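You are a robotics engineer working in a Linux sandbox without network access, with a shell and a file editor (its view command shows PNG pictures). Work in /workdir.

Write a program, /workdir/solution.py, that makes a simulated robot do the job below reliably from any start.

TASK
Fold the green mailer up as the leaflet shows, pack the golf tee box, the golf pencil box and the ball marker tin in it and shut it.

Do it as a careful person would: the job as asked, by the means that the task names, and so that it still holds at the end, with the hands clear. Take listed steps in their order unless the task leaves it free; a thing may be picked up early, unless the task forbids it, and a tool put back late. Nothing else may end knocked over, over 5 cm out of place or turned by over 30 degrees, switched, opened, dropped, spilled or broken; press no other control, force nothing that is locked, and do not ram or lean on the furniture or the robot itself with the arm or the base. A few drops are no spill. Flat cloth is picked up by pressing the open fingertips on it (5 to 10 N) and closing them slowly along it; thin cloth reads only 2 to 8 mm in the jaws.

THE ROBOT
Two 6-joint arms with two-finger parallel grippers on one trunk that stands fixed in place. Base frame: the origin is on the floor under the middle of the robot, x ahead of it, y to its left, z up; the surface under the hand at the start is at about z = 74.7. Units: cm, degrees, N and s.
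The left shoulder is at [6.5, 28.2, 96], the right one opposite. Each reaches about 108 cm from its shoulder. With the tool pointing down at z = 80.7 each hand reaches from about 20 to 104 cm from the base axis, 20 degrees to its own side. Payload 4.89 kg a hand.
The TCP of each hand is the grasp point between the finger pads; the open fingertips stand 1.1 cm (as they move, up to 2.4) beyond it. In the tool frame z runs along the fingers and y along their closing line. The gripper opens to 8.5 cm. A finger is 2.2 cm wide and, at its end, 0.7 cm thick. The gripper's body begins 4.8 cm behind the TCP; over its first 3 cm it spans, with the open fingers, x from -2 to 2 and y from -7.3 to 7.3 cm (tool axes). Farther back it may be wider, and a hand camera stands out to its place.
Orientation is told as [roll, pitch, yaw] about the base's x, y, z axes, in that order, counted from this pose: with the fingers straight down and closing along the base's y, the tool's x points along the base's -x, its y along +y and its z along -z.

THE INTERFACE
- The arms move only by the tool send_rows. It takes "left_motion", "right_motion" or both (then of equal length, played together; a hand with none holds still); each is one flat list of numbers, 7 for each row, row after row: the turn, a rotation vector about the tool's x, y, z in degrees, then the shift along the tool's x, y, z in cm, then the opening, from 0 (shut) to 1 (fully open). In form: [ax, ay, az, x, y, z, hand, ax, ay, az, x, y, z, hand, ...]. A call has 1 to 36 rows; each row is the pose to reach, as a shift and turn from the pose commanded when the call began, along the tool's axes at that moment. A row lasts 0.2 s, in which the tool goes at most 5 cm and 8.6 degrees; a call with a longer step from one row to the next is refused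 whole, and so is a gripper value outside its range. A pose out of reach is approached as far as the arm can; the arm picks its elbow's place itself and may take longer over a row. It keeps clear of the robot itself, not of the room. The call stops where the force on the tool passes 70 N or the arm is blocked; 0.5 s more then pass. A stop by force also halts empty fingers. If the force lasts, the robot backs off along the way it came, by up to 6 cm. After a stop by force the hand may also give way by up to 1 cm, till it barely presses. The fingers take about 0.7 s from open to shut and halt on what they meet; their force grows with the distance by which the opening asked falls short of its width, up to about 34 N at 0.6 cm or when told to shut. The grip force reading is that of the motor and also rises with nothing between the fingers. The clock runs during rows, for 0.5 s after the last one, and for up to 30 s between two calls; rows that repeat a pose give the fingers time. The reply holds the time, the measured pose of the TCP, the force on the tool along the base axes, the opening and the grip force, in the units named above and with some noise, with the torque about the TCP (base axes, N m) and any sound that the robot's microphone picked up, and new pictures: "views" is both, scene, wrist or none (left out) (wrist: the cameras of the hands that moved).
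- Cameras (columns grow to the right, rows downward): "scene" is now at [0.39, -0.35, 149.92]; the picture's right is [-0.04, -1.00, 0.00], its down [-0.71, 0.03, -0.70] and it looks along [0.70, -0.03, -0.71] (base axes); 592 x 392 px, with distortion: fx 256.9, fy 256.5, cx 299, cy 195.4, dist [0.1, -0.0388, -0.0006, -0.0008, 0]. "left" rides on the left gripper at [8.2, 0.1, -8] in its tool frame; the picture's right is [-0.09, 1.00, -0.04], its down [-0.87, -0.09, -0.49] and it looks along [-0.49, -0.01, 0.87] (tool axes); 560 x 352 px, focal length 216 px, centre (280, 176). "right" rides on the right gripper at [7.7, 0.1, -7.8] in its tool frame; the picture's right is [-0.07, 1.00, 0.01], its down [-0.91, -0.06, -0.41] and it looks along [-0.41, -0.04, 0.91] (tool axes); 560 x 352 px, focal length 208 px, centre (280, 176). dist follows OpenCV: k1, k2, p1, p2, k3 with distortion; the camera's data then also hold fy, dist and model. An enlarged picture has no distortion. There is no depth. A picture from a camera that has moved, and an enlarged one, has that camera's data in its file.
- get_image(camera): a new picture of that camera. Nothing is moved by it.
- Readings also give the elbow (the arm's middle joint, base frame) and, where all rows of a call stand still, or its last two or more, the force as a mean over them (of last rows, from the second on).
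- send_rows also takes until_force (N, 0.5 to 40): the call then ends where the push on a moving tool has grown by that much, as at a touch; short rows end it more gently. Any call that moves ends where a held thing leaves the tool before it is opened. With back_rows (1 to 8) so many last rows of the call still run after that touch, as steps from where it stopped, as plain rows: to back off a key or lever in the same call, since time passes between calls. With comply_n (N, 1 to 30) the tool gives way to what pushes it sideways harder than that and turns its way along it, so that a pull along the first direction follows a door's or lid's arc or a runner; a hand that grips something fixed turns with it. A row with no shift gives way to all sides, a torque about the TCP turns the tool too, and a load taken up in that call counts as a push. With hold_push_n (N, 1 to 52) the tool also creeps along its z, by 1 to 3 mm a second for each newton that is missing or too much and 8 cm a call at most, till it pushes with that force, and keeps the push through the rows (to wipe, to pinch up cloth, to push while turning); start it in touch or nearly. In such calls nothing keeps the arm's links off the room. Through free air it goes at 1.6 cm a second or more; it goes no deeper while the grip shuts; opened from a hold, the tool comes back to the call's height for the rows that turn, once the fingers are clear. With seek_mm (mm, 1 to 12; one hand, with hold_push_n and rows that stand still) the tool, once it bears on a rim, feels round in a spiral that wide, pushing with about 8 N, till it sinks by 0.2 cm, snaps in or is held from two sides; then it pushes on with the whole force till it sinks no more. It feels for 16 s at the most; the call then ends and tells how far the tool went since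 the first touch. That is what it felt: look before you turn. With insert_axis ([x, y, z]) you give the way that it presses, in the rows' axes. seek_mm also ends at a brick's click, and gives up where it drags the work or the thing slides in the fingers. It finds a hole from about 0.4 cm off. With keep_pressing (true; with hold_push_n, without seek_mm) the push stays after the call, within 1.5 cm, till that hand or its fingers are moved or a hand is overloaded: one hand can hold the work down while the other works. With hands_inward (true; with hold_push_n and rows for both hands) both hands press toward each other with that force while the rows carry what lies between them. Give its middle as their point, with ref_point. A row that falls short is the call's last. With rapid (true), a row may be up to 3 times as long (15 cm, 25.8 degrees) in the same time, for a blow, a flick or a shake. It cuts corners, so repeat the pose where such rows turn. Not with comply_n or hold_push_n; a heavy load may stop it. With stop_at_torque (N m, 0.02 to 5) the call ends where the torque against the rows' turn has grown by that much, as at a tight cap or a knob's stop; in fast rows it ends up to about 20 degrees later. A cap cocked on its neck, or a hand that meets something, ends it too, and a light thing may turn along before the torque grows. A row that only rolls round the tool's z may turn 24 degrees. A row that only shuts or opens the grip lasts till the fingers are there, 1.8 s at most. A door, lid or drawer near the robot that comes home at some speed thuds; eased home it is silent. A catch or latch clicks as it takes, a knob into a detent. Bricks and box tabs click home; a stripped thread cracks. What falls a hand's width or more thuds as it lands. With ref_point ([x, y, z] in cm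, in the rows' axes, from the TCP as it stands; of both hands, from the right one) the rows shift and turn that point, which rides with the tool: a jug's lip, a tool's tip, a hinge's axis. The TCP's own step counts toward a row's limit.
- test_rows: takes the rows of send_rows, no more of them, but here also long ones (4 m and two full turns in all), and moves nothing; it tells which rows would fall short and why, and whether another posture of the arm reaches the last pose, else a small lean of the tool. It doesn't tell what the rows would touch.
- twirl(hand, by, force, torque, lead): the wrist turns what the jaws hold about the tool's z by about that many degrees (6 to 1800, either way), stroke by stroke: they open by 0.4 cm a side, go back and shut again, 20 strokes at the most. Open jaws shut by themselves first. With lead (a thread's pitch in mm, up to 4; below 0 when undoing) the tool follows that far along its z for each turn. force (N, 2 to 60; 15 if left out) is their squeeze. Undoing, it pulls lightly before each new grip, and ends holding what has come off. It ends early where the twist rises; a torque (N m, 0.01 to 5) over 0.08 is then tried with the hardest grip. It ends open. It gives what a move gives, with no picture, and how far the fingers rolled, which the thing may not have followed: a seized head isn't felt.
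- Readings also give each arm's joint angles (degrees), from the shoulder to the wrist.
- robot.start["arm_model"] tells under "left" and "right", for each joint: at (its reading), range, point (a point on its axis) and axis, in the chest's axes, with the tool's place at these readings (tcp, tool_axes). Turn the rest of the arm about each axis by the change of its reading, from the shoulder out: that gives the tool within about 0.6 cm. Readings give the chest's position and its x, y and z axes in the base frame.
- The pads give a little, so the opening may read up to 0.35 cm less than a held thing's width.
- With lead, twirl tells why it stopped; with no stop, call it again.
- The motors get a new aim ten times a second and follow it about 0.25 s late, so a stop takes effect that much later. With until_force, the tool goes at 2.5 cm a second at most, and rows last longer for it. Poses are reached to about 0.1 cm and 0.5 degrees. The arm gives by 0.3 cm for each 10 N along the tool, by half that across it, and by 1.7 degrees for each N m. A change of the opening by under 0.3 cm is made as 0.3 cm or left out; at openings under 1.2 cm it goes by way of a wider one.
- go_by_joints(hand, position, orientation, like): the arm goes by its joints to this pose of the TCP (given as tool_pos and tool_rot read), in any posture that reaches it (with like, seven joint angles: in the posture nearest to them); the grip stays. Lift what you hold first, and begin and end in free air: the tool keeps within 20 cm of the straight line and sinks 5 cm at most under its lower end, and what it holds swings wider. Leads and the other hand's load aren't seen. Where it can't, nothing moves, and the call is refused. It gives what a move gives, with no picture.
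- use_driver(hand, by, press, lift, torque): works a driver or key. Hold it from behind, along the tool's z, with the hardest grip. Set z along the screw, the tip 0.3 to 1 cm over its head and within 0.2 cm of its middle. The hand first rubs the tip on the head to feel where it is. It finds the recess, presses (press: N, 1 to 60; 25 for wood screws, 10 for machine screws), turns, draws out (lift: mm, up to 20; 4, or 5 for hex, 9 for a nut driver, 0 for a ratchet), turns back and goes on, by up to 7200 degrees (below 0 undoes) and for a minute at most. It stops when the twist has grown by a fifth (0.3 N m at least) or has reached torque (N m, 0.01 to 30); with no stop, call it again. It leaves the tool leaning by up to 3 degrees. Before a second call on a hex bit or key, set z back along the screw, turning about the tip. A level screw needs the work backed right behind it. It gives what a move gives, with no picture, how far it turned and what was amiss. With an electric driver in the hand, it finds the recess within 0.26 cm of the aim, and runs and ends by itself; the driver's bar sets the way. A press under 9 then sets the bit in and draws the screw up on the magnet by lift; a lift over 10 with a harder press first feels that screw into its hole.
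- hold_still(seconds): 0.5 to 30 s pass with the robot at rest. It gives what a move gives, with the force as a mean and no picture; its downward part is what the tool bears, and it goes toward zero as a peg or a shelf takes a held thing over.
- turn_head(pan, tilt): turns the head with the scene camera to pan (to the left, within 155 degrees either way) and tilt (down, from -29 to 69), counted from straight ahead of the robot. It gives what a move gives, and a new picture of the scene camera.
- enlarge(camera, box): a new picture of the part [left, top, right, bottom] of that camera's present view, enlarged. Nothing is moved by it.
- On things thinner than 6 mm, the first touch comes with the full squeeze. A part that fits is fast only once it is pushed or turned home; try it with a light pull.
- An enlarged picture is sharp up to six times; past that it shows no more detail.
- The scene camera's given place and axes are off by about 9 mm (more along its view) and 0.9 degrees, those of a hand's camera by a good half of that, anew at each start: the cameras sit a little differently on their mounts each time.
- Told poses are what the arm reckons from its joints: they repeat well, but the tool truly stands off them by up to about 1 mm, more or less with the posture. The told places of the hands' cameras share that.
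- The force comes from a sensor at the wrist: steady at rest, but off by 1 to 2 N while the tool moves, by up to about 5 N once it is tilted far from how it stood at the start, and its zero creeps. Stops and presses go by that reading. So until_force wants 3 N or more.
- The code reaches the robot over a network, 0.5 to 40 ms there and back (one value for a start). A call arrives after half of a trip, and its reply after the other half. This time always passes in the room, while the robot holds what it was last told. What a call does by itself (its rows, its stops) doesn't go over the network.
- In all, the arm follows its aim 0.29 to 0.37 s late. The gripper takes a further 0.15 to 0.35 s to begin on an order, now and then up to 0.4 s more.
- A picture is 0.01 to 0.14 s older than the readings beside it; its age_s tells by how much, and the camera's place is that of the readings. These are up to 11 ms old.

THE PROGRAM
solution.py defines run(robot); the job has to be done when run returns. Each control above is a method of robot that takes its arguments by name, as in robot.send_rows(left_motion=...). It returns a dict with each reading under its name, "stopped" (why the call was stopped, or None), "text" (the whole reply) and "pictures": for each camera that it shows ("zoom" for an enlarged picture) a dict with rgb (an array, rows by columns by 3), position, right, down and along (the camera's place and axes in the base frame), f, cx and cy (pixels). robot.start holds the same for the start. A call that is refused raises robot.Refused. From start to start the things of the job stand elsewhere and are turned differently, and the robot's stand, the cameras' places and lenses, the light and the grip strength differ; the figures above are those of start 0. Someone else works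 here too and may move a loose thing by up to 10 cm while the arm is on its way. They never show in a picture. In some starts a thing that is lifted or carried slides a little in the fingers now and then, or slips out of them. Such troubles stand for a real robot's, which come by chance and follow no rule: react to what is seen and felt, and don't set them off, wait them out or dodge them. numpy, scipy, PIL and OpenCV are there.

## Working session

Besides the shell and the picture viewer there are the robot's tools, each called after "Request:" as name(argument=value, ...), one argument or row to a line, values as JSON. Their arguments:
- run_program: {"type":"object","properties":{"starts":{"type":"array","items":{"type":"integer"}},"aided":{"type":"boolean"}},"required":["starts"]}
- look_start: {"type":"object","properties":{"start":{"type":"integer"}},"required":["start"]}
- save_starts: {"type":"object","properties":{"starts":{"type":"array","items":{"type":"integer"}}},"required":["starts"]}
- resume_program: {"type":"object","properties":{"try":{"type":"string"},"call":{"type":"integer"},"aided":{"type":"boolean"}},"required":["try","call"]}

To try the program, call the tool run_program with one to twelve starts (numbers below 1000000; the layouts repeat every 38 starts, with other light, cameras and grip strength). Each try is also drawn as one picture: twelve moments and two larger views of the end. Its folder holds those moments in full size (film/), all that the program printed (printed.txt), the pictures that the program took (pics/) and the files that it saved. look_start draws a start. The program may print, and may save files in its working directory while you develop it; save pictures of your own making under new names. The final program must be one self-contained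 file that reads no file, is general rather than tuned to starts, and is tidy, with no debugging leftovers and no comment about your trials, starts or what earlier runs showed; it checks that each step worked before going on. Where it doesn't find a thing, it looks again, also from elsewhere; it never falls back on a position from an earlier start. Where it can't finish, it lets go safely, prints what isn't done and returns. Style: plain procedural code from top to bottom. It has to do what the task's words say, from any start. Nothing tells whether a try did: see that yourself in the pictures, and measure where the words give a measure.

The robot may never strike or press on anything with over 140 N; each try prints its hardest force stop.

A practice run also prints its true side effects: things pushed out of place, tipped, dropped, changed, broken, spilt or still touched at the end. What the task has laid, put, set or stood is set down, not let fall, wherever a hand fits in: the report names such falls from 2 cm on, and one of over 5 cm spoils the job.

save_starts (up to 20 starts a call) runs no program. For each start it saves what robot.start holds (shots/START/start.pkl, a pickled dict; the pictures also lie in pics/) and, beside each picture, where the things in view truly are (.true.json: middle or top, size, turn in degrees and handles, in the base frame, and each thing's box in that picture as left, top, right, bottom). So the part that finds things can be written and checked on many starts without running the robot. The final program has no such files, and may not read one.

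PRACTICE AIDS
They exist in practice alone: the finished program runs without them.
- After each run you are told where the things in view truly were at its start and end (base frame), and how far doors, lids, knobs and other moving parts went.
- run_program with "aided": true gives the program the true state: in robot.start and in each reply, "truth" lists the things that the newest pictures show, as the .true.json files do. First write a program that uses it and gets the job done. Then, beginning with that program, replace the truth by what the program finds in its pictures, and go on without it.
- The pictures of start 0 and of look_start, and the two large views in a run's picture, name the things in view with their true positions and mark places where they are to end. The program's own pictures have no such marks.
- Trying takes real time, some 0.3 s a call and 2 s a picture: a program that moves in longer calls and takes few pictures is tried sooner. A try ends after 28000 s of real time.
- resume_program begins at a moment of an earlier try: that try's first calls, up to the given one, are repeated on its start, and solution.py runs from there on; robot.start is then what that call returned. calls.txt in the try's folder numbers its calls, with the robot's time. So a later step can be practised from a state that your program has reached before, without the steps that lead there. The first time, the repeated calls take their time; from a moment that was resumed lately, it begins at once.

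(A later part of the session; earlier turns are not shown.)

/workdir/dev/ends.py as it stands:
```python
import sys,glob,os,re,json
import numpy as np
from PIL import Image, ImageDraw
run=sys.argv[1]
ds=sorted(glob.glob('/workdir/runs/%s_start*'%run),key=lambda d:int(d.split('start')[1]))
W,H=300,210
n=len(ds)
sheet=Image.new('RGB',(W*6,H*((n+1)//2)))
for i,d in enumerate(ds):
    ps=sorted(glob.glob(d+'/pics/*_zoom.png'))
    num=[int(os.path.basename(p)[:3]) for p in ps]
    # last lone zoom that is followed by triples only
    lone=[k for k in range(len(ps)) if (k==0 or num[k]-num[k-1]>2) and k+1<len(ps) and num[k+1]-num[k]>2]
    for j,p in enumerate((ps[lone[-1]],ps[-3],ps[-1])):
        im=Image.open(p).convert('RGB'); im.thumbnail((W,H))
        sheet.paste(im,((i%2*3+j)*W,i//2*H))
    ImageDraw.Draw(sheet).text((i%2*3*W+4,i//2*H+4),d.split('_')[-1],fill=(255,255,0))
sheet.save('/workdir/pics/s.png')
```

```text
truly, at the end (base frame, cm): green mailer middle [64.4, 20.2, 75.0], turned -85.0 degrees; green mailer inside top [64.8, 20.2, 75.2], turned -85.0 degrees; golf pencil box middle [64.9, 19.5, 76.0], turned -175.0 degrees; green mailer right wall top middle [65.1, 11.7, 82.4], turned to 85.4 degrees (shut 90.0, open 0.0); green mailer left wall top middle [63.7, 28.6, 82.3], turned to 93.6 degrees (shut 90.0, open 0.0); green mailer right lid wing middle [65.2, 12.5, 79.4], turned to 89.2 degrees (shut 90.0, open 0.0); green mailer right outer wall middle [65.1, 11.3, 78.7], turned to 89.6 degrees (shut 90.0, open 0.0); green mailer left lid wing middle [64.0, 27.9, 79.4], turned to 89.2 degrees (shut 90.0, open 0.0); green mailer left outer wall middle [63.7, 29.0, 78.7], turned to 89.6 degrees (shut 90.0, open 0.0); green mailer right inner wall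 middle [65.1, 12.0, 78.8], turned to 94.0 degrees (shut 90.0, open 0.0); green mailer left inner wall middle [63.8, 28.3, 78.7], turned to 85.9 degrees (shut 90.0, open 0.0); green mailer right front ear middle [62.0, 11.4, 78.6], turned to 89.5 degrees (shut 90.0, open 0.0); green mailer left back ear middle [66.8, 28.9, 78.5], turned to 89.5 degrees (shut 90.0, open 0.0); green mailer left front ear middle [60.6, 28.4, 78.6], turned to 89.5 degrees (shut 90.0, open 0.0); green mailer lid middle [64.5, 20.2, 82.1], turned to 91.4 degrees (shut 90.0, open 0.0); gift tray middle [71.6, -13.6, 75.4], turned 20.0 degrees
truly, parts that move: green mailer back wall turns from 90 (shut) to 0 (open) degrees: -0 at the start, -0 to 151.1 on the way, 91 at the end; green mailer left back ear turns from 90 (shut) to 0 (open) degrees: 0 at the start, -40.5 to 144.8 on the way, 89.5 at the end; green mailer lid turns from 90 (shut) to 0 (open) degrees: -0 at the start, -5.8 to 91.4 on the way, 91.4 at the end; green mailer left lid wing turns from 90 (shut) to 0 (open) degrees: 0 at the start, 0 to 150.2 on the way, 89.2 at the end; green mailer left outer wall turns from 90 (shut) to 0 (open) degrees: -0 at the start, -0.8 to 90.3 on the way, 89.6 at the end; green mailer right back ear turns from 90 (shut) to 0 (open) degrees: 0 at the start, -40.5 to 137.1 on the way, 89.5 at the end; green mailer left wall top turns from 90 (shut) to 0 (open) degrees: 0 at the start, 0 to 98.2 on the way, 93.6 at the end; green mailer right lid wing turns from 90 (shut) to 0 (open) degrees: 0 at the start, 0 to 149.2 on the way, 89.2 at the end

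start 231750: the program ran to its end; ended at 806 s after 345 calls; force stops 0; side effects: none; picture: runs/077_start231750/film.png
truly, at the start (base frame, cm): green mailer middle [43.3, 18.7, 75.0], turned -52.0 degrees; golf tee box middle [49.9, -25.2, 76.2], turned -96.0 degrees; green mailer inside top [43.6, 19.0, 75.2], turned -52.0 degrees; golf pencil box middle [39.9, -23.5, 76.1], turned -116.0 degrees; ball marker tin middle [34.3, -22.3, 76.1], turned -113.0 degrees; green mailer right back ear middle [57.3, 15.7, 75.0], turned to 0.0 degrees (shut 90.0, open 0.0); green mailer right lid wing middle [64.2, 21.9, 75.0], turned to 0.0 degrees (shut 90.0, open 0.0); green mailer back wall middle [50.6, 24.5, 75.0], turned to -0.0 degrees (shut 90.0, open 0.0); green mailer right outer wall middle [51.0, 8.9, 75.0], turned to -0.0 degrees (shut 90.0, open 0.0); green mailer lid middle [57.8, 30.1, 75.0], turned to -0.0 degrees (shut 90.0, open 0.0); green mailer right wall top middle [53.5, 5.8, 75.0], turned to 0.0 degrees (shut 90.0, open 0.0); green mailer right inner wall middle [55.9, 2.7, 75.0], turned to 0.0 degrees (shut 90.0, open 0.0); gift tray middle [40.4, -24.7, 75.4], turned 89.0 degrees; mailer leaflet middle [83.8, 4.5, 88.1], turned -88.0 degrees; green mailer tuck flap middle [64.7, 35.6, 75.0], turned to -0.0 degrees (shut 90.0, open 0.0); green mailer right front ear middle [42.9, 4.4, 75.0], turned to -0.0 degrees (shut 90.0, open 0.0)
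truly, at the end (base frame, cm): green mailer middle [58.4, 10.9, 75.0], turned -90.0 degrees; green mailer inside top [58.8, 10.9, 75.2], turned -90.0 degrees; green mailer right wall top middle [58.4, 2.3, 82.3], turned to 93.0 degrees (shut 90.0, open 0.0); green mailer left wall top middle [58.5, 19.4, 82.3], turned to 91.5 degrees (shut 90.0, open 0.0); green mailer right lid wing middle [58.6, 3.1, 79.4], turned to 89.6 degrees (shut 90.0, open 0.0); green mailer right outer wall middle [58.4, 2.0, 78.7], turned to 89.6 degrees (shut 90.0, open 0.0); green mailer left lid wing middle [58.7, 18.6, 79.4], turned to 89.2 degrees (shut 90.0, open 0.0); green mailer left outer wall middle [58.5, 19.7, 78.7], turned to 89.6 degrees (shut 90.0, open 0.0); green mailer right inner wall middle [58.4, 2.7, 78.7], turned to 86.4 degrees (shut 90.0, open 0.0); green mailer right front ear middle [55.2, 2.4, 78.6], turned to 89.5 degrees (shut 90.0, open 0.0); green mailer left inner wall middle [58.5, 19.0, 78.7], turned to 87.9 degrees (shut 90.0, open 0.0); green mailer left front ear middle [55.3, 19.4, 78.6], turned to 89.5 degrees (shut 90.0, open 0.0); green mailer left back ear middle [61.5, 19.4, 78.5], turned to 89.5 degrees (shut 90.0, open 0.0); green mailer lid middle [58.5, 10.9, 82.1], turned to 91.4 degrees (shut 90.0, open 0.0); green mailer back wall middle [64.0, 10.8, 78.7], turned to 91.0 degrees (shut 90.0, open 0.0); green mailer front wall middle [52.8, 10.9, 78.6], turned to 89.3 degrees (shut 90.0, open 0.0)
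truly, parts that move: green mailer right back ear turns from 90 (shut) to 0 (open) degrees: 0 at the start, -43.8 to 141.5 on the way, 89.5 at the end; green mailer right lid wing turns from 90 (shut) to 0 (open) degrees: 0 at the start, 0 to 151.2 on the way, 89.6 at the end; green mailer back wall turns from 90 (shut) to 0 (open) degrees: -0 at the start, -0.1 to 152 on the way, 91 at the end; green mailer right outer wall turns from 90 (shut) to 0 (open) degrees: -0 at the start, -0 to 90.3 on the way, 89.6 at the end; green mailer lid turns from 90 (shut) to 0 (open) degrees: -0 at the start, -5.3 to 91.4 on the way, 91.4 at the end; green mailer right wall top turns from 90 (shut) to 0 (open) degrees: 0 at the start, 0 to 96.6 on the way, 93 at the end; green mailer right inner wall turns from 90 (shut) to 0 (open) degrees: 0 at the start, 0 to 109.3 on the way, 86.4 at the end; green mailer tuck flap turns from 90 (shut) to 0 (open) degrees: -0 at the start, -5.6 to 122.4 on the way, 88.3 at the end

start 259608: the program ran to its end; ended at 803 s after 344 calls; force stops 0; side effects: none; picture: runs/077_start259608/film.png
truly, at the start (base frame, cm): green mailer middle [79.5, 28.0, 76.0], turned -105.0 degrees; golf tee box middle [77.9, -11.7, 77.2], turned 57.0 degrees; green mailer inside top [79.9, 27.8, 76.1], turned -105.0 degrees; golf pencil box middle [77.2, -19.8, 77.1], turned 179.0 degrees; ball marker tin middle [81.3, -28.1, 77.1], turned 42.0 degrees; green mailer right front ear middle [67.8, 19.7, 76.0], turned to -0.0 degrees (shut 90.0, open 0.0); green mailer front wall middle [70.6, 30.4, 76.0], turned to 0.0 degrees (shut 90.0, open 0.0); green mailer right outer wall middle [76.2, 15.9, 76.0], turned to -0.0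 degrees (shut 90.0, open 0.0); green mailer right wall top middle [75.2, 12.1, 76.0], turned to 0.0 degrees (shut 90.0, open 0.0); gift tray middle [79.5, -20.1, 76.3], turned 176.0 degrees; green mailer left front ear middle [73.6, 41.0, 76.0], turned to -0.0 degrees (shut 90.0, open 0.0); green mailer right inner wall middle [74.1, 8.3, 76.0], turned to 0.0 degrees (shut 90.0, open 0.0); green mailer right back ear middle [85.4, 14.9, 76.0], turned to 0.0 degrees (shut 90.0, open 0.0); green mailer left outer wall middle [82.8, 40.0, 76.0], turned to -0.0 degrees (shut 90.0, open 0.0); green mailer back wall middle [88.5, 25.5, 76.0], turned to -0.0 degrees (shut 90.0, open 0.0); green mailer left wall top middle [83.9, 43.9, 76.0], turned to 0.0 degrees (shut 90.0, open 0.0)
truly, at the end (base frame, cm): green mailer middle [66.4, 14.8, 76.0], turned -88.0 degrees; green mailer inside top [66.8, 14.8, 76.1], turned -88.0 degrees; green mailer right wall top middle [66.8, 6.3, 83.2], turned to 92.5 degrees (shut 90.0, open 0.0); green mailer left wall top middle [66.1, 23.3, 83.3], turned to 87.3 degrees (shut 90.0, open 0.0); green mailer right lid wing middle [66.9, 7.1, 80.3], turned to 89.8 degrees (shut 90.0, open 0.0); green mailer right outer wall middle [66.8, 5.9, 79.6], turned to 89.6 degrees (shut 90.0, open 0.0); green mailer left lid wing middle [66.3, 22.5, 80.3], turned to 89.2 degrees (shut 90.0, open 0.0); green mailer left outer wall middle [66.1, 23.6, 79.6], turned to 89.6 degrees (shut 90.0, open 0.0); green mailer left inner wall middle [66.1, 22.9, 79.7], turned to 92.1 degrees (shut 90.0, open 0.0); green mailer right inner wall middle [66.8, 6.6, 79.6], turned to 87.0 degrees (shut 90.0, open 0.0); green mailer right front ear middle [63.6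, 6.1, 79.5], turned to 89.5 degrees (shut 90.0, open 0.0); green mailer right back ear middle [69.8, 6.4, 79.4], turned to 89.5 degrees (shut 90.0, open 0.0); green mailer left front ear middle [62.9, 23.1, 79.5], turned to 89.5 degrees (shut 90.0, open 0.0); green mailer left back ear middle [69.1, 23.4, 79.4], turned to 89.5 degrees (shut 90.0, open 0.0); green mailer lid middle [66.5, 14.8, 83.0], turned to 91.4 degrees (shut 90.0, open 0.0); gift tray middle [79.5, -20.4, 76.3], turned 176.0 degrees
truly, parts that move: green mailer right front ear turns from 90 (shut) to 0 (open) degrees: -0 at the start, -13.5 to 150.7 on the way, 89.5 at the end; green mailer front wall turns from 90 (shut) to 0 (open) degrees: 0 at the start, 0 to 141.6 on the way, 89.3 at the end; green mailer right outer wall turns from 90 (shut) to 0 (open) degrees: -0 at the start, -0 to 90.3 on the way, 89.6 at the end; green mailer right wall top turns from 90 (shut) to 0 (open) degrees: 0 at the start, 0 to 97.9 on the way, 92.5 at the end; green mailer left front ear turns from 90 (shut) to 0 (open) degrees: -0 at the start, -13.5 to 147.3 on the way, 89.5 at the end; green mailer right inner wall turns from 90 (shut) to 0 (open) degrees: 0 at the start, 0 to 109.9 on the way, 87 at the end; green mailer right back ear turns from 90 (shut) to 0 (open) degrees: 0 at the start, -39.9 to 143.9 on the way, 89.5 at the end; green mailer left outer wall turns from 90 (shut) to 0 (open) degrees: -0 at the start, -0.2 to 90.2 on the way, 89.6 at the end

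start 287438: the program ran to its end; ended at 805 s after 331 calls; force stops 0; side effects: none; picture: runs/077_start287438/film.png
truly, at the start (base frame, cm): green mailer middle [76.7, 17.2, 75.5], turned -76.0 degrees; golf tee box middle [49.8, -11.9, 76.6], turned -72.0 degrees; green mailer inside top [77.0, 17.3, 75.6], turned -76.0 degrees; golf pencil box middle [55.3, -17.2, 76.6], turned -148.0 degrees; ball marker tin middle [58.0, -22.2, 76.5], turned 0.0 degrees; gift tray middle [54.2, -18.2, 75.8], turned -146.0 degrees; green mailer left front ear middle [65.1, 25.7, 75.5], turned to -0.0 degrees (shut 90.0, open 0.0); green mailer left wall top middle [72.6, 33.2, 75.5], turned to 0.0 degrees (shut 90.0, open 0.0); green mailer left outer wall middle [73.6, 29.4, 75.5], turned to -0.0 degrees (shut 90.0, open 0.0); green mailer left inner wall middle [71.7, 37.0, 75.5], turned to 0.0 degrees (shut 90.0, open 0.0); green mailer front wall middle [67.7, 15.0, 75.5], turned to 0.0 degrees (shut 90.0, open 0.0); green mailer left back ear middle [82.8, 30.2, 75.5], turned to 0.0 degrees (shut 90.0, open 0.0); green mailer right front ear middle [70.5, 4.3, 75.5], turned to -0.0 degrees (shut 90.0, open 0.0); green mailer back wall middle [85.7, 19.5, 75.5], turned to -0.0 degrees (shut 90.0, open 0.0); green mailer right outer wall middle [79.7, 5.1, 75.5], turned to -0.0 degrees (shut 90.0, open 0.0); green mailer right inner wall middle [81.7, -2.5, 75.5], turned to 0.0 degrees (shut 90.0, open 0.0)
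truly, at the end (base frame, cm): green mailer middle [63.3, 13.8, 75.5], turned -88.0 degrees; golf tee box middle [63.7, 18.4, 76.5], turned -179.0 degrees; green mailer inside top [63.7, 13.8, 75.6], turned -88.0 degrees; golf pencil box middle [64.2, 13.1, 76.4], turned -178.0 degrees; ball marker tin middle [66.2, 8.7, 76.4], turned 13.0 degrees; green mailer right wall top middle [63.5, 5.3, 82.8], turned to 90.7 degrees (shut 90.0, open 0.0); green mailer left wall top middle [63.1, 22.3, 82.8], turned to 89.7 degrees (shut 90.0, open 0.0); green mailer right outer wall middle [63.5, 4.9, 79.1], turned to 89.6 degrees (shut 90.0, open 0.0); green mailer right lid wing middle [63.7, 6.1, 79.8], turned to 90.4 degrees (shut 90.0, open 0.0); green mailer left lid wing middle [63.3, 21.5, 79.8], turned to 89.2 degrees (shut 90.0, open 0.0); green mailer left outer wall middle [63.1, 22.6, 79.1], turned to 89.6 degrees (shut 90.0, open 0.0); green mailer right inner wall middle [63.5, 5.6, 79.2], turned to 88.7 degrees (shut 90.0, open 0.0); green mailer left inner wall middle [63.1, 21.9, 79.2], turned to 89.8 degrees (shut 90.0, open 0.0); green mailer right front ear middle [60.4, 5.2, 79.0], turned to 89.5 degrees (shut 90.0, open 0.0); green mailer right back ear middle [66.6, 5.3, 78.9], turned to 89.5 degrees (shut 90.0, open 0.0); green mailer left front ear middle [59.9, 22.2, 79.0], turned to 89.5 degrees (shut 90.0, open 0.0)
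truly, parts that move: green mailer left front ear turns from 90 (shut) to 0 (open) degrees: -0 at the start, -10.9 to 147.7 on the way, 89.5 at the end; green mailer left wall top turns from 90 (shut) to 0 (open) degrees: 0 at the start, 0 to 97.9 on the way, 89.7 at the end; green mailer left outer wall turns from 90 (shut) to 0 (open) degrees: -0 at the start, -0.7 to 90.3 on the way, 89.6 at the end; green mailer left inner wall turns from 90 (shut) to 0 (open) degrees: 0 at the start, 0 to 109.3 on the way, 89.8 at the end; green mailer front wall turns from 90 (shut) to 0 (open) degrees: 0 at the start, 0 to 140.4 on the way, 89.3 at the end; green mailer left back ear turns from 90 (shut) to 0 (open) degrees: 0 at the start, -42.4 to 143.4 on the way, 89.5 at the end; green mailer right front ear turns from 90 (shut) to 0 (open) degrees: -0 at the start, -10.9 to 150.6 on the way, 89.5 at the end; green mailer back wall turns from 90 (shut) to 0 (open) degrees: -0 at the start, -0 to 151.6 on the way, 91 at the end

start 315293: the program ran to its end; ended at 836 s after 356 calls; force stops 0; side effects: none; picture: runs/077_start315293/film.png
truly, at the start (base frame, cm): green mailer middle [77.6, 24.3, 75.6], turned -129.0 degrees; golf tee box middle [72.1, -11.7, 76.8], turned 165.0 degrees; green mailer inside top [77.9, 24.1, 75.7], turned -129.0 degrees; golf pencil box middle [69.7, -18.7, 76.7], turned -174.0 degrees; ball marker tin middle [69.8, -25.0, 76.7], turned -151.0 degrees; green mailer front wall middle [70.4, 30.1, 75.6], turned to 0.0 degrees (shut 90.0, open 0.0); green mailer right front ear middle [63.6, 21.4, 75.6], turned to -0.0 degrees (shut 90.0, open 0.0); green mailer left front ear middle [77.3, 38.6, 75.6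], turned to -0.0 degrees (shut 90.0, open 0.0); gift tray middle [71.4, -19.1, 76.0], turned -178.0 degrees; green mailer right outer wall middle [69.8, 14.5, 75.6], turned to -0.0 degrees (shut 90.0, open 0.0); green mailer left outer wall middle [85.4, 34.1, 75.6], turned to -0.0 degrees (shut 90.0, open 0.0); green mailer right wall top middle [67.3, 11.4, 75.6], turned to 0.0 degrees (shut 90.0, open 0.0); green mailer right inner wall middle [64.9, 8.4, 75.6], turned to 0.0 degrees (shut 90.0, open 0.0); green mailer left wall top middle [87.9, 37.2, 75.6], turned to 0.0 degrees (shut 90.0, open 0.0); green mailer back wall middle [84.9, 18.5, 75.6], turned to -0.0 degrees (shut 90.0, open 0.0); green mailer left inner wall middle [90.3, 40.3, 75.6], turned to 0.0 degrees (shut 90.0, open 0.0)
truly, at the end (base frame, cm): green mailer middle [70.4, 14.8, 75.6], turned -87.0 degrees; green mailer inside top [70.8, 14.8, 75.7], turned -87.0 degrees; green mailer right wall top middle [70.8, 6.3, 82.9], turned to 93.0 degrees (shut 90.0, open 0.0); green mailer left wall top middle [70.0, 23.3, 82.9], turned to 87.8 degrees (shut 90.0, open 0.0); green mailer right lid wing middle [71.0, 7.1, 80.0], turned to 90.6 degrees (shut 90.0, open 0.0); green mailer right outer wall middle [70.9, 5.9, 79.3], turned to 89.6 degrees (shut 90.0, open 0.0); green mailer left lid wing middle [70.3, 22.5, 80.0], turned to 89.3 degrees (shut 90.0, open 0.0); green mailer left outer wall middle [70.0, 23.6, 79.3], turned to 89.6 degrees (shut 90.0, open 0.0); green mailer right inner wall middle [70.8, 6.6, 79.3], turned to 86.4 degrees (shut 90.0, open 0.0); green mailer right back ear middle [73.9, 6.4, 79.1], turned to 89.5 degrees (shut 90.0, open 0.0); green mailer right front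 ear middle [67.7, 6.1, 79.1], turned to 89.5 degrees (shut 90.0, open 0.0); green mailer left inner wall middle [70.1, 22.9, 79.3], turned to 91.6 degrees (shut 90.0, open 0.0); green mailer left front ear middle [66.9, 23.1, 79.1], turned to 89.5 degrees (shut 90.0, open 0.0); green mailer left back ear middle [73.1, 23.4, 79.1], turned to 89.5 degrees (shut 90.0, open 0.0); gift tray middle [71.4, -19.1, 76.0], turned -178.0 degrees; green mailer lid middle [70.5, 14.8, 82.7], turned to 91.4 degrees (shut 90.0, open 0.0)
truly, parts that move: green mailer front wall turns from 90 (shut) to 0 (open) degrees: 0 at the start, 0 to 140 on the way, 89.3 at the end; green mailer right front ear turns from 90 (shut) to 0 (open) degrees: -0 at the start, -10.2 to 149.4 on the way, 89.5 at the end; green mailer left front ear turns from 90 (shut) to 0 (open) degrees: -0 at the start, -10.2 to 148.6 on the way, 89.5 at the end; green mailer right outer wall turns from 90 (shut) to 0 (open) degrees: -0 at the start, -0 to 90.3 on the way, 89.6 at the end; green mailer left outer wall turns from 90 (shut) to 0 (open) degrees: -0 at the start, -0.4 to 90.3 on the way, 89.6 at the end; green mailer right wall top turns from 90 (shut) to 0 (open) degrees: 0 at the start, 0 to 98.4 on the way, 93 at the end; green mailer right inner wall turns from 90 (shut) to 0 (open) degrees: 0 at the start, 0 to 109.4 on the way, 86.4 at the end; green mailer left wall top turns from 90 (shut) to 0 (open) degrees: 0 at the start, 0 to 98 on the way, 87.8 at the end

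start 343140: the program ran to its end; ended at 818 s after 344 calls; force stops 0; side effects: none; picture: runs/077_start343140/film.png
truly, at the start (base frame, cm): green mailer middle [73.6, 21.6, 74.9], turned -120.0 degrees; golf tee box middle [62.7, -15.8, 76.0], turned 47.0 degrees; green mailer inside top [73.9, 21.4, 75.0], turned -120.0 degrees; golf pencil box middle [69.5, -20.5, 76.0], turned -88.0 degrees; ball marker tin middle [78.6, -23.8, 75.9], turned 150.0 degrees; green mailer front wall middle [65.6, 26.2, 74.9], turned to 0.0 degrees (shut 90.0, open 0.0); green mailer right front ear middle [60.2, 16.6, 74.9], turned to -0.0 degrees (shut 90.0, open 0.0); green mailer right outer wall middle [67.4, 10.7, 74.9], turned to -0.0 degrees (shut 90.0, open 0.0); green mailer left front ear middle [71.2, 35.7, 74.9], turned to -0.0 degrees (shut 90.0, open 0.0); green mailer right wall top middle [65.4, 7.3, 74.9], turned to 0.0 degrees (shut 90.0, open 0.0); green mailer right inner wall middle [63.4, 3.9, 74.9], turned to 0.0 degrees (shut 90.0, open 0.0); green mailer left outer wall middle [79.8, 32.4, 74.9], turned to -0.0 degrees (shut 90.0, open 0.0); green mailer back wall middle [81.7, 16.9, 74.9], turned to -0.0 degrees (shut 90.0, open 0.0); green mailer right back ear middle [76.0, 7.4, 74.9], turned to 0.0 degrees (shut 90.0, open 0.0); green mailer left wall top middle [81.8, 35.9, 74.9], turned to 0.0 degrees (shut 90.0, open 0.0); gift tray middle [69.5, -20.5, 75.2], turned -125.0 degrees
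truly, at the end (base frame, cm): green mailer middle [62.6, 12.1, 74.9], turned -90.0 degrees; golf tee box middle [63.3, 16.8, 75.9], turned -3.0 degrees; green mailer inside top [63.0, 12.1, 75.0], turned -90.0 degrees; green mailer right wall top middle [62.5, 3.5, 82.2], turned to 83.9 degrees (shut 90.0, open 0.0); green mailer left wall top middle [62.7, 20.6, 82.2], turned to 91.1 degrees (shut 90.0, open 0.0); green mailer right lid wing middle [62.7, 4.3, 79.2], turned to 89.5 degrees (shut 90.0, open 0.0); green mailer left lid wing middle [62.9, 19.8, 79.3], turned to 89.9 degrees (shut 90.0, open 0.0); green mailer left outer wall middle [62.7, 20.9, 78.6], turned to 89.6 degrees (shut 90.0, open 0.0); green mailer right outer wall middle [62.5, 3.2, 78.6], turned to 89.7 degrees (shut 90.0, open 0.0); green mailer right inner wall middle [62.5, 3.9, 78.7], turned to 95.5 degrees (shut 90.0, open 0.0); green mailer left inner wall middle [62.7, 20.2, 78.6], turned to 88.4 degrees (shut 90.0, open 0.0); green mailer right front ear middle [59.4, 3.6, 78.4], turned to 89.5 degrees (shut 90.0, open 0.0); green mailer left front ear middle [59.5, 20.6, 78.4], turned to 89.5 degrees (shut 90.0, open 0.0); green mailer left back ear middle [65.7, 20.5, 78.4], turned to 89.5 degrees (shut 90.0, open 0.0); green mailer right back ear middle [65.6, 3.5, 78.4], turned to 89.5 degrees (shut 90.0, open 0.0); green mailer lid middle [62.6, 12.1, 82.0], turned to 91.4 degrees (shut 90.0, open 0.0)
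truly, parts that move: green mailer front wall turns from 90 (shut) to 0 (open) degrees: 0 at the start, 0 to 140.3 on the way, 89.4 at the end; green mailer right front ear turns from 90 (shut) to 0 (open) degrees: -0 at the start, -10.7 to 149.2 on the way, 89.5 at the end; green mailer right outer wall turns from 90 (shut) to 0 (open) degrees: -0 at the start, -0 to 90.3 on the way, 89.7 at the end; green mailer left front ear turns from 90 (shut) to 0 (open) degrees: -0 at the start, -10.7 to 151.3 on the way, 89.5 at the end; green mailer right wall top turns from 90 (shut) to 0 (open) degrees: 0 at the start, 0 to 96.4 on the way, 83.9 at the end; green mailer right inner wall turns from 90 (shut) to 0 (open) degrees: 0 at the start, 0 to 110 on the way, 95.5 at the end; green mailer left outer wall turns from 90 (shut) to 0 (open) degrees: -0 at the start, -1 to 90.3 on the way, 89.6 at the end; green mailer back wall turns from 90 (shut) to 0 (open) degrees: -0 at the start, -0 to 150.3 on the way, 91 at the end

start 371008: the program ran to its end; ended at 793 s after 340 calls; force stops 0; side effects: none; picture: runs/077_start371008/film.png
truly, at the start (base frame, cm): green mailer middle [52.6, 21.2, 75.3], turned -159.0 degrees; golf tee box middle [59.0, -26.0, 76.5], turned 65.0 degrees; green mailer inside top [52.7, 20.9, 75.5], turned -159.0 degrees; golf pencil box middle [50.2, -24.1, 76.3], turned 30.0 degrees; ball marker tin middle [46.8, -17.5, 76.4], turned 169.0 degrees; gift tray middle [51.7, -22.8, 75.6], turned 56.0 degrees; green mailer left front ear middle [59.5, 33.8, 75.3], turned to -0.0 degrees (shut 90.0, open 0.0); green mailer left wall top middle [67.9, 27.2, 75.3], turned to 0.0 degrees (shut 90.0, open 0.0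); green mailer left outer wall middle [64.2, 25.8, 75.3], turned to -0.0 degrees (shut 90.0, open 0.0); green mailer left inner wall middle [71.6, 28.6, 75.3], turned to 0.0 degrees (shut 90.0, open 0.0); green mailer front wall middle [49.2, 29.9, 75.3], turned to 0.0 degrees (shut 90.0, open 0.0); green mailer left back ear middle [66.1, 16.7, 75.3], turned to 0.0 degrees (shut 90.0, open 0.0); green mailer tuck flap middle [62.4, -4.1, 75.3], turned to -0.0 degrees (shut 90.0, open 0.0); green mailer right lid wing middle [49.5, 0.3, 75.3], turned to 0.0 degrees (shut 90.0, open 0.0); green mailer back wall middle [55.9, 12.6, 75.3], turned to -0.0 degrees (shut 90.0, open 0.0); green mailer left lid wing middle [68.9, 7.8, 75.3], turned to 0.0 degrees (shut 90.0, open 0.0)
truly, at the end (base frame, cm): green mailer middle [60.1, 11.9, 75.3], turned -89.0 degrees; green mailer inside top [60.5, 11.9, 75.5], turned -89.0 degrees; green mailer right wall top middle [60.2, 3.4, 82.6], turned to 90.8 degrees (shut 90.0, open 0.0); green mailer left wall top middle [60.0, 20.4, 82.6], turned to 90.4 degrees (shut 90.0, open 0.0); green mailer right lid wing middle [60.4, 4.2, 79.7], turned to 89.9 degrees (shut 90.0, open 0.0); green mailer right outer wall middle [60.2, 3.0, 79.0], turned to 89.6 degrees (shut 90.0, open 0.0); green mailer left lid wing middle [60.2, 19.6, 79.7], turned to 90.0 degrees (shut 90.0, open 0.0); green mailer left outer wall middle [60.0, 20.7, 79.0], turned to 89.6 degrees (shut 90.0, open 0.0); green mailer right inner wall middle [60.2, 3.8, 79.0], turned to 88.6 degrees (shut 90.0, open 0.0); green mailer right front ear middle [57.0, 3.3, 78.9], turned to 89.5 degrees (shut 90.0, open 0.0); green mailer right back ear middle [63.3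, 3.4, 78.8], turned to 89.5 degrees (shut 90.0, open 0.0); green mailer left inner wall middle [60.0, 20.0, 79.0], turned to 89.0 degrees (shut 90.0, open 0.0); green mailer left front ear middle [56.8, 20.4, 78.9], turned to 89.5 degrees (shut 90.0, open 0.0); green mailer left back ear middle [63.0, 20.4, 78.8], turned to 89.5 degrees (shut 90.0, open 0.0); green mailer lid middle [60.1, 11.9, 82.4], turned to 91.4 degrees (shut 90.0, open 0.0); gift tray middle [51.7, -22.8, 75.6], turned 56.0 degrees
truly, parts that move: green mailer left front ear turns from 90 (shut) to 0 (open) degrees: -0 at the start, -10.8 to 147.5 on the way, 89.5 at the end; green mailer left wall top turns from 90 (shut) to 0 (open) degrees: 0 at the start, 0 to 97.7 on the way, 90.4 at the end; green mailer left outer wall turns from 90 (shut) to 0 (open) degrees: -0 at the start, -0.2 to 90.3 on the way, 89.6 at the end; green mailer left inner wall turns from 90 (shut) to 0 (open) degrees: 0 at the start, 0 to 109.6 on the way, 89 at the end; green mailer front wall turns from 90 (shut) to 0 (open) degrees: 0 at the start, 0 to 140.3 on the way, 89.3 at the end; green mailer left back ear turns from 90 (shut) to 0 (open) degrees: 0 at the start, -40.9 to 144.8 on the way, 89.5 at the end; green mailer tuck flap turns from 90 (shut) to 0 (open) degrees: -0 at the start, -7.8 to 120.5 on the way, 88.3 at the end; green mailer right lid wing turns from 90 (shut) to 0 (open) degrees: 0 at the start, 0 to 151.2 on the way, 89.9 at the end
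```

```bash
cd /workdir; python3 dev/ends.py 077; tail -32 runs/077_start176043/calls.txt | cut -c1-260; ls runs/077_start176043/pics | tail -40
```

```text
302 641.2 s send_rows
303 642.6 s send_rows
304 644.4 s send_rows
305 644.4 s get_image
306 650.4 s send_rows
307 651.8 s send_rows
308 653.2 s send_rows
309 655.4 s send_rows
310 657.2 s send_rows
311 658.2 s hold_still
312 658.2 s enlarge
313 661.0 s send_rows
314 662.0 s hold_still
315 662.0 s enlarge
316 662.0 s enlarge
317 662.0 s enlarge
318 665.2 s send_rows
319 666.2 s hold_still
320 666.2 s enlarge
321 666.2 s enlarge
322 666.3 s enlarge
323 670.8 s send_rows
324 671.7 s send_rows
325 672.6 s send_rows
326 673.4 s send_rows
327 674.2 s send_rows
328 675.2 s hold_still
329 675.2 s enlarge
330 675.2 s enlarge
331 675.3 s enlarge
332 677.9 s send_rows
333 679.7 s send_rows
322_zoom.json
322_zoom.png
325_zoom.json
325_zoom.png
328_zoom.json
328_zoom.png
329_zoom.json
329_zoom.png
330_zoom.json
330_zoom.png
331_zoom.json
331_zoom.png
332_zoom.json
332_zoom.png
335_zoom.json
335_zoom.png
338_zoom.json
338_zoom.png
346_right.json
346_right.png
353_zoom.json
353_zoom.png
356_zoom.json
356_zoom.png
357_zoom.json
357_zoom.png
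358_zoom.json
358_zoom.png
361_zoom.json
361_zoom.png
362_zoom.json
362_zoom.png
363_zoom.json
363_zoom.png
371_zoom.json
371_zoom.png
372_zoom.json
372_zoom.png
373_zoom.json
373_zoom.png
```

View /workdir/runs/077_start176043/film.png

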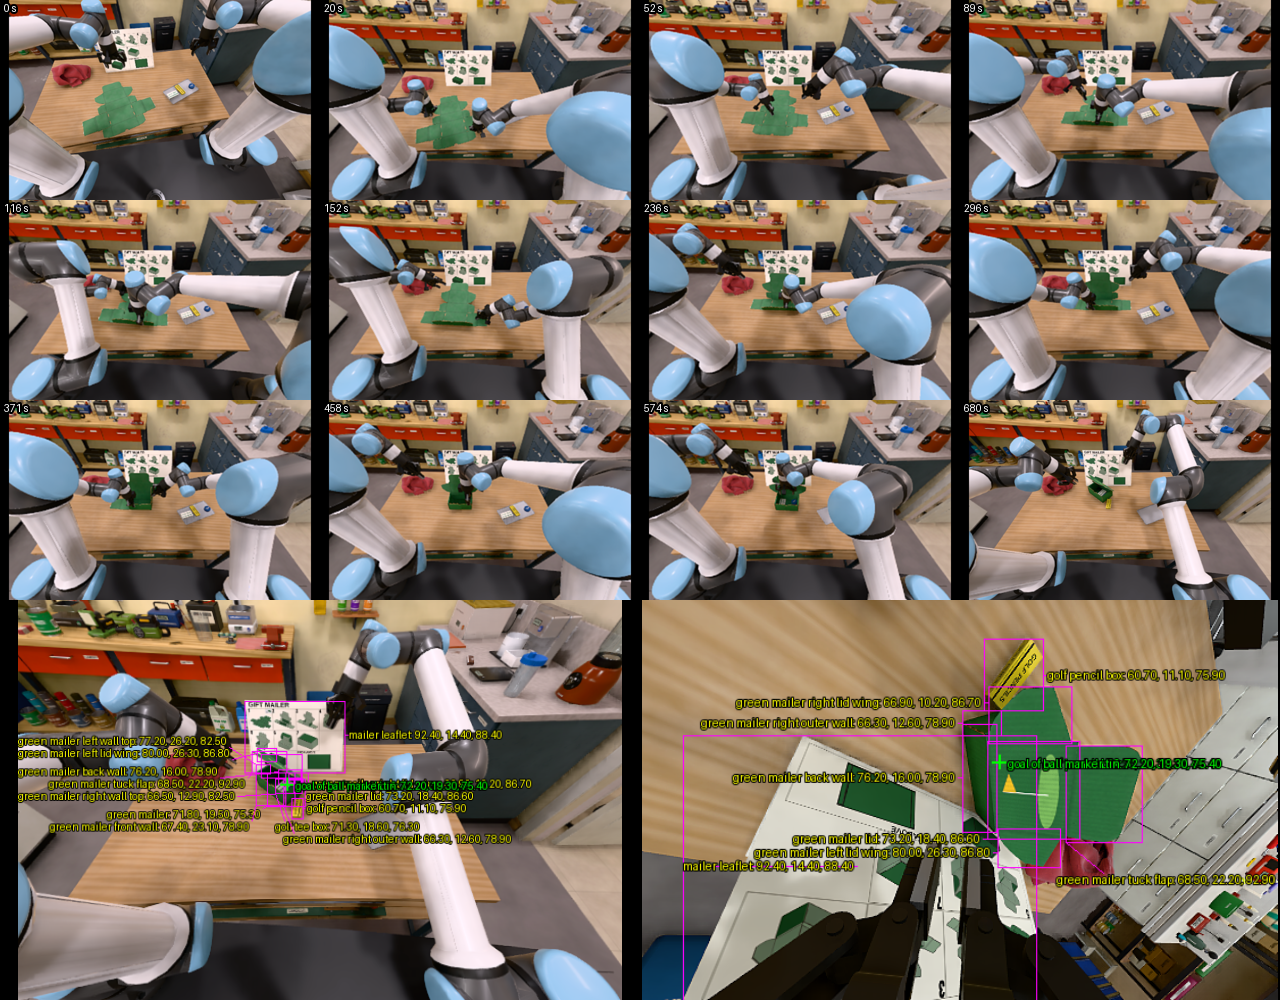

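```bash
cd /workdir && cat dev/cat.py; d=077_start176043/pics; python3 dev/cat.py $d/328_zoom.png $d/332_zoom.png $d/338_zoom.png $d/346_right.png $d/353_zoom.png $d/356_zoom.png $d/357_zoom.png $d/358_zoom.png $d/361_zoom.png $d/362_zoom.png $d/363_zoom.png $d/371_zoom.png; sed -n 285,305p runs/077_start176043/calls.txt
```

```text
import sys, glob
from PIL import Image
ims = [Image.open(glob.glob('/workdir/runs/'+a)[0]).convert('RGB') for a in sys.argv[1:]]
for i in ims: i.thumbnail((520, 345))
n = 3 if len(ims) != 4 else 2
W = Image.new('RGB', (520*min(n, len(ims)), 345*((len(ims)+n-1)//n)))
for k, i in enumerate(ims): W.paste(i, (k % n*520, k//n*345))
W.save('/workdir/pics/s.png')
285 616.9 s enlarge
286 621.0 s send_rows
287 622.0 s hold_still
288 622.0 s enlarge
289 622.0 s enlarge
290 622.0 s enlarge
291 622.8 s enlarge
292 624.3 s enlarge
293 628.8 s send_rows
294 629.8 s hold_still
295 629.8 s enlarge
296 632.2 s send_rows
297 633.2 s hold_still
298 633.2 s enlarge
299 635.5 s send_rows
300 637.3 s send_rows
301 639.9 s send_rows
302 641.2 s send_rows
303 642.6 s send_rows
304 644.4 s send_rows
305 644.4 s get_image
```

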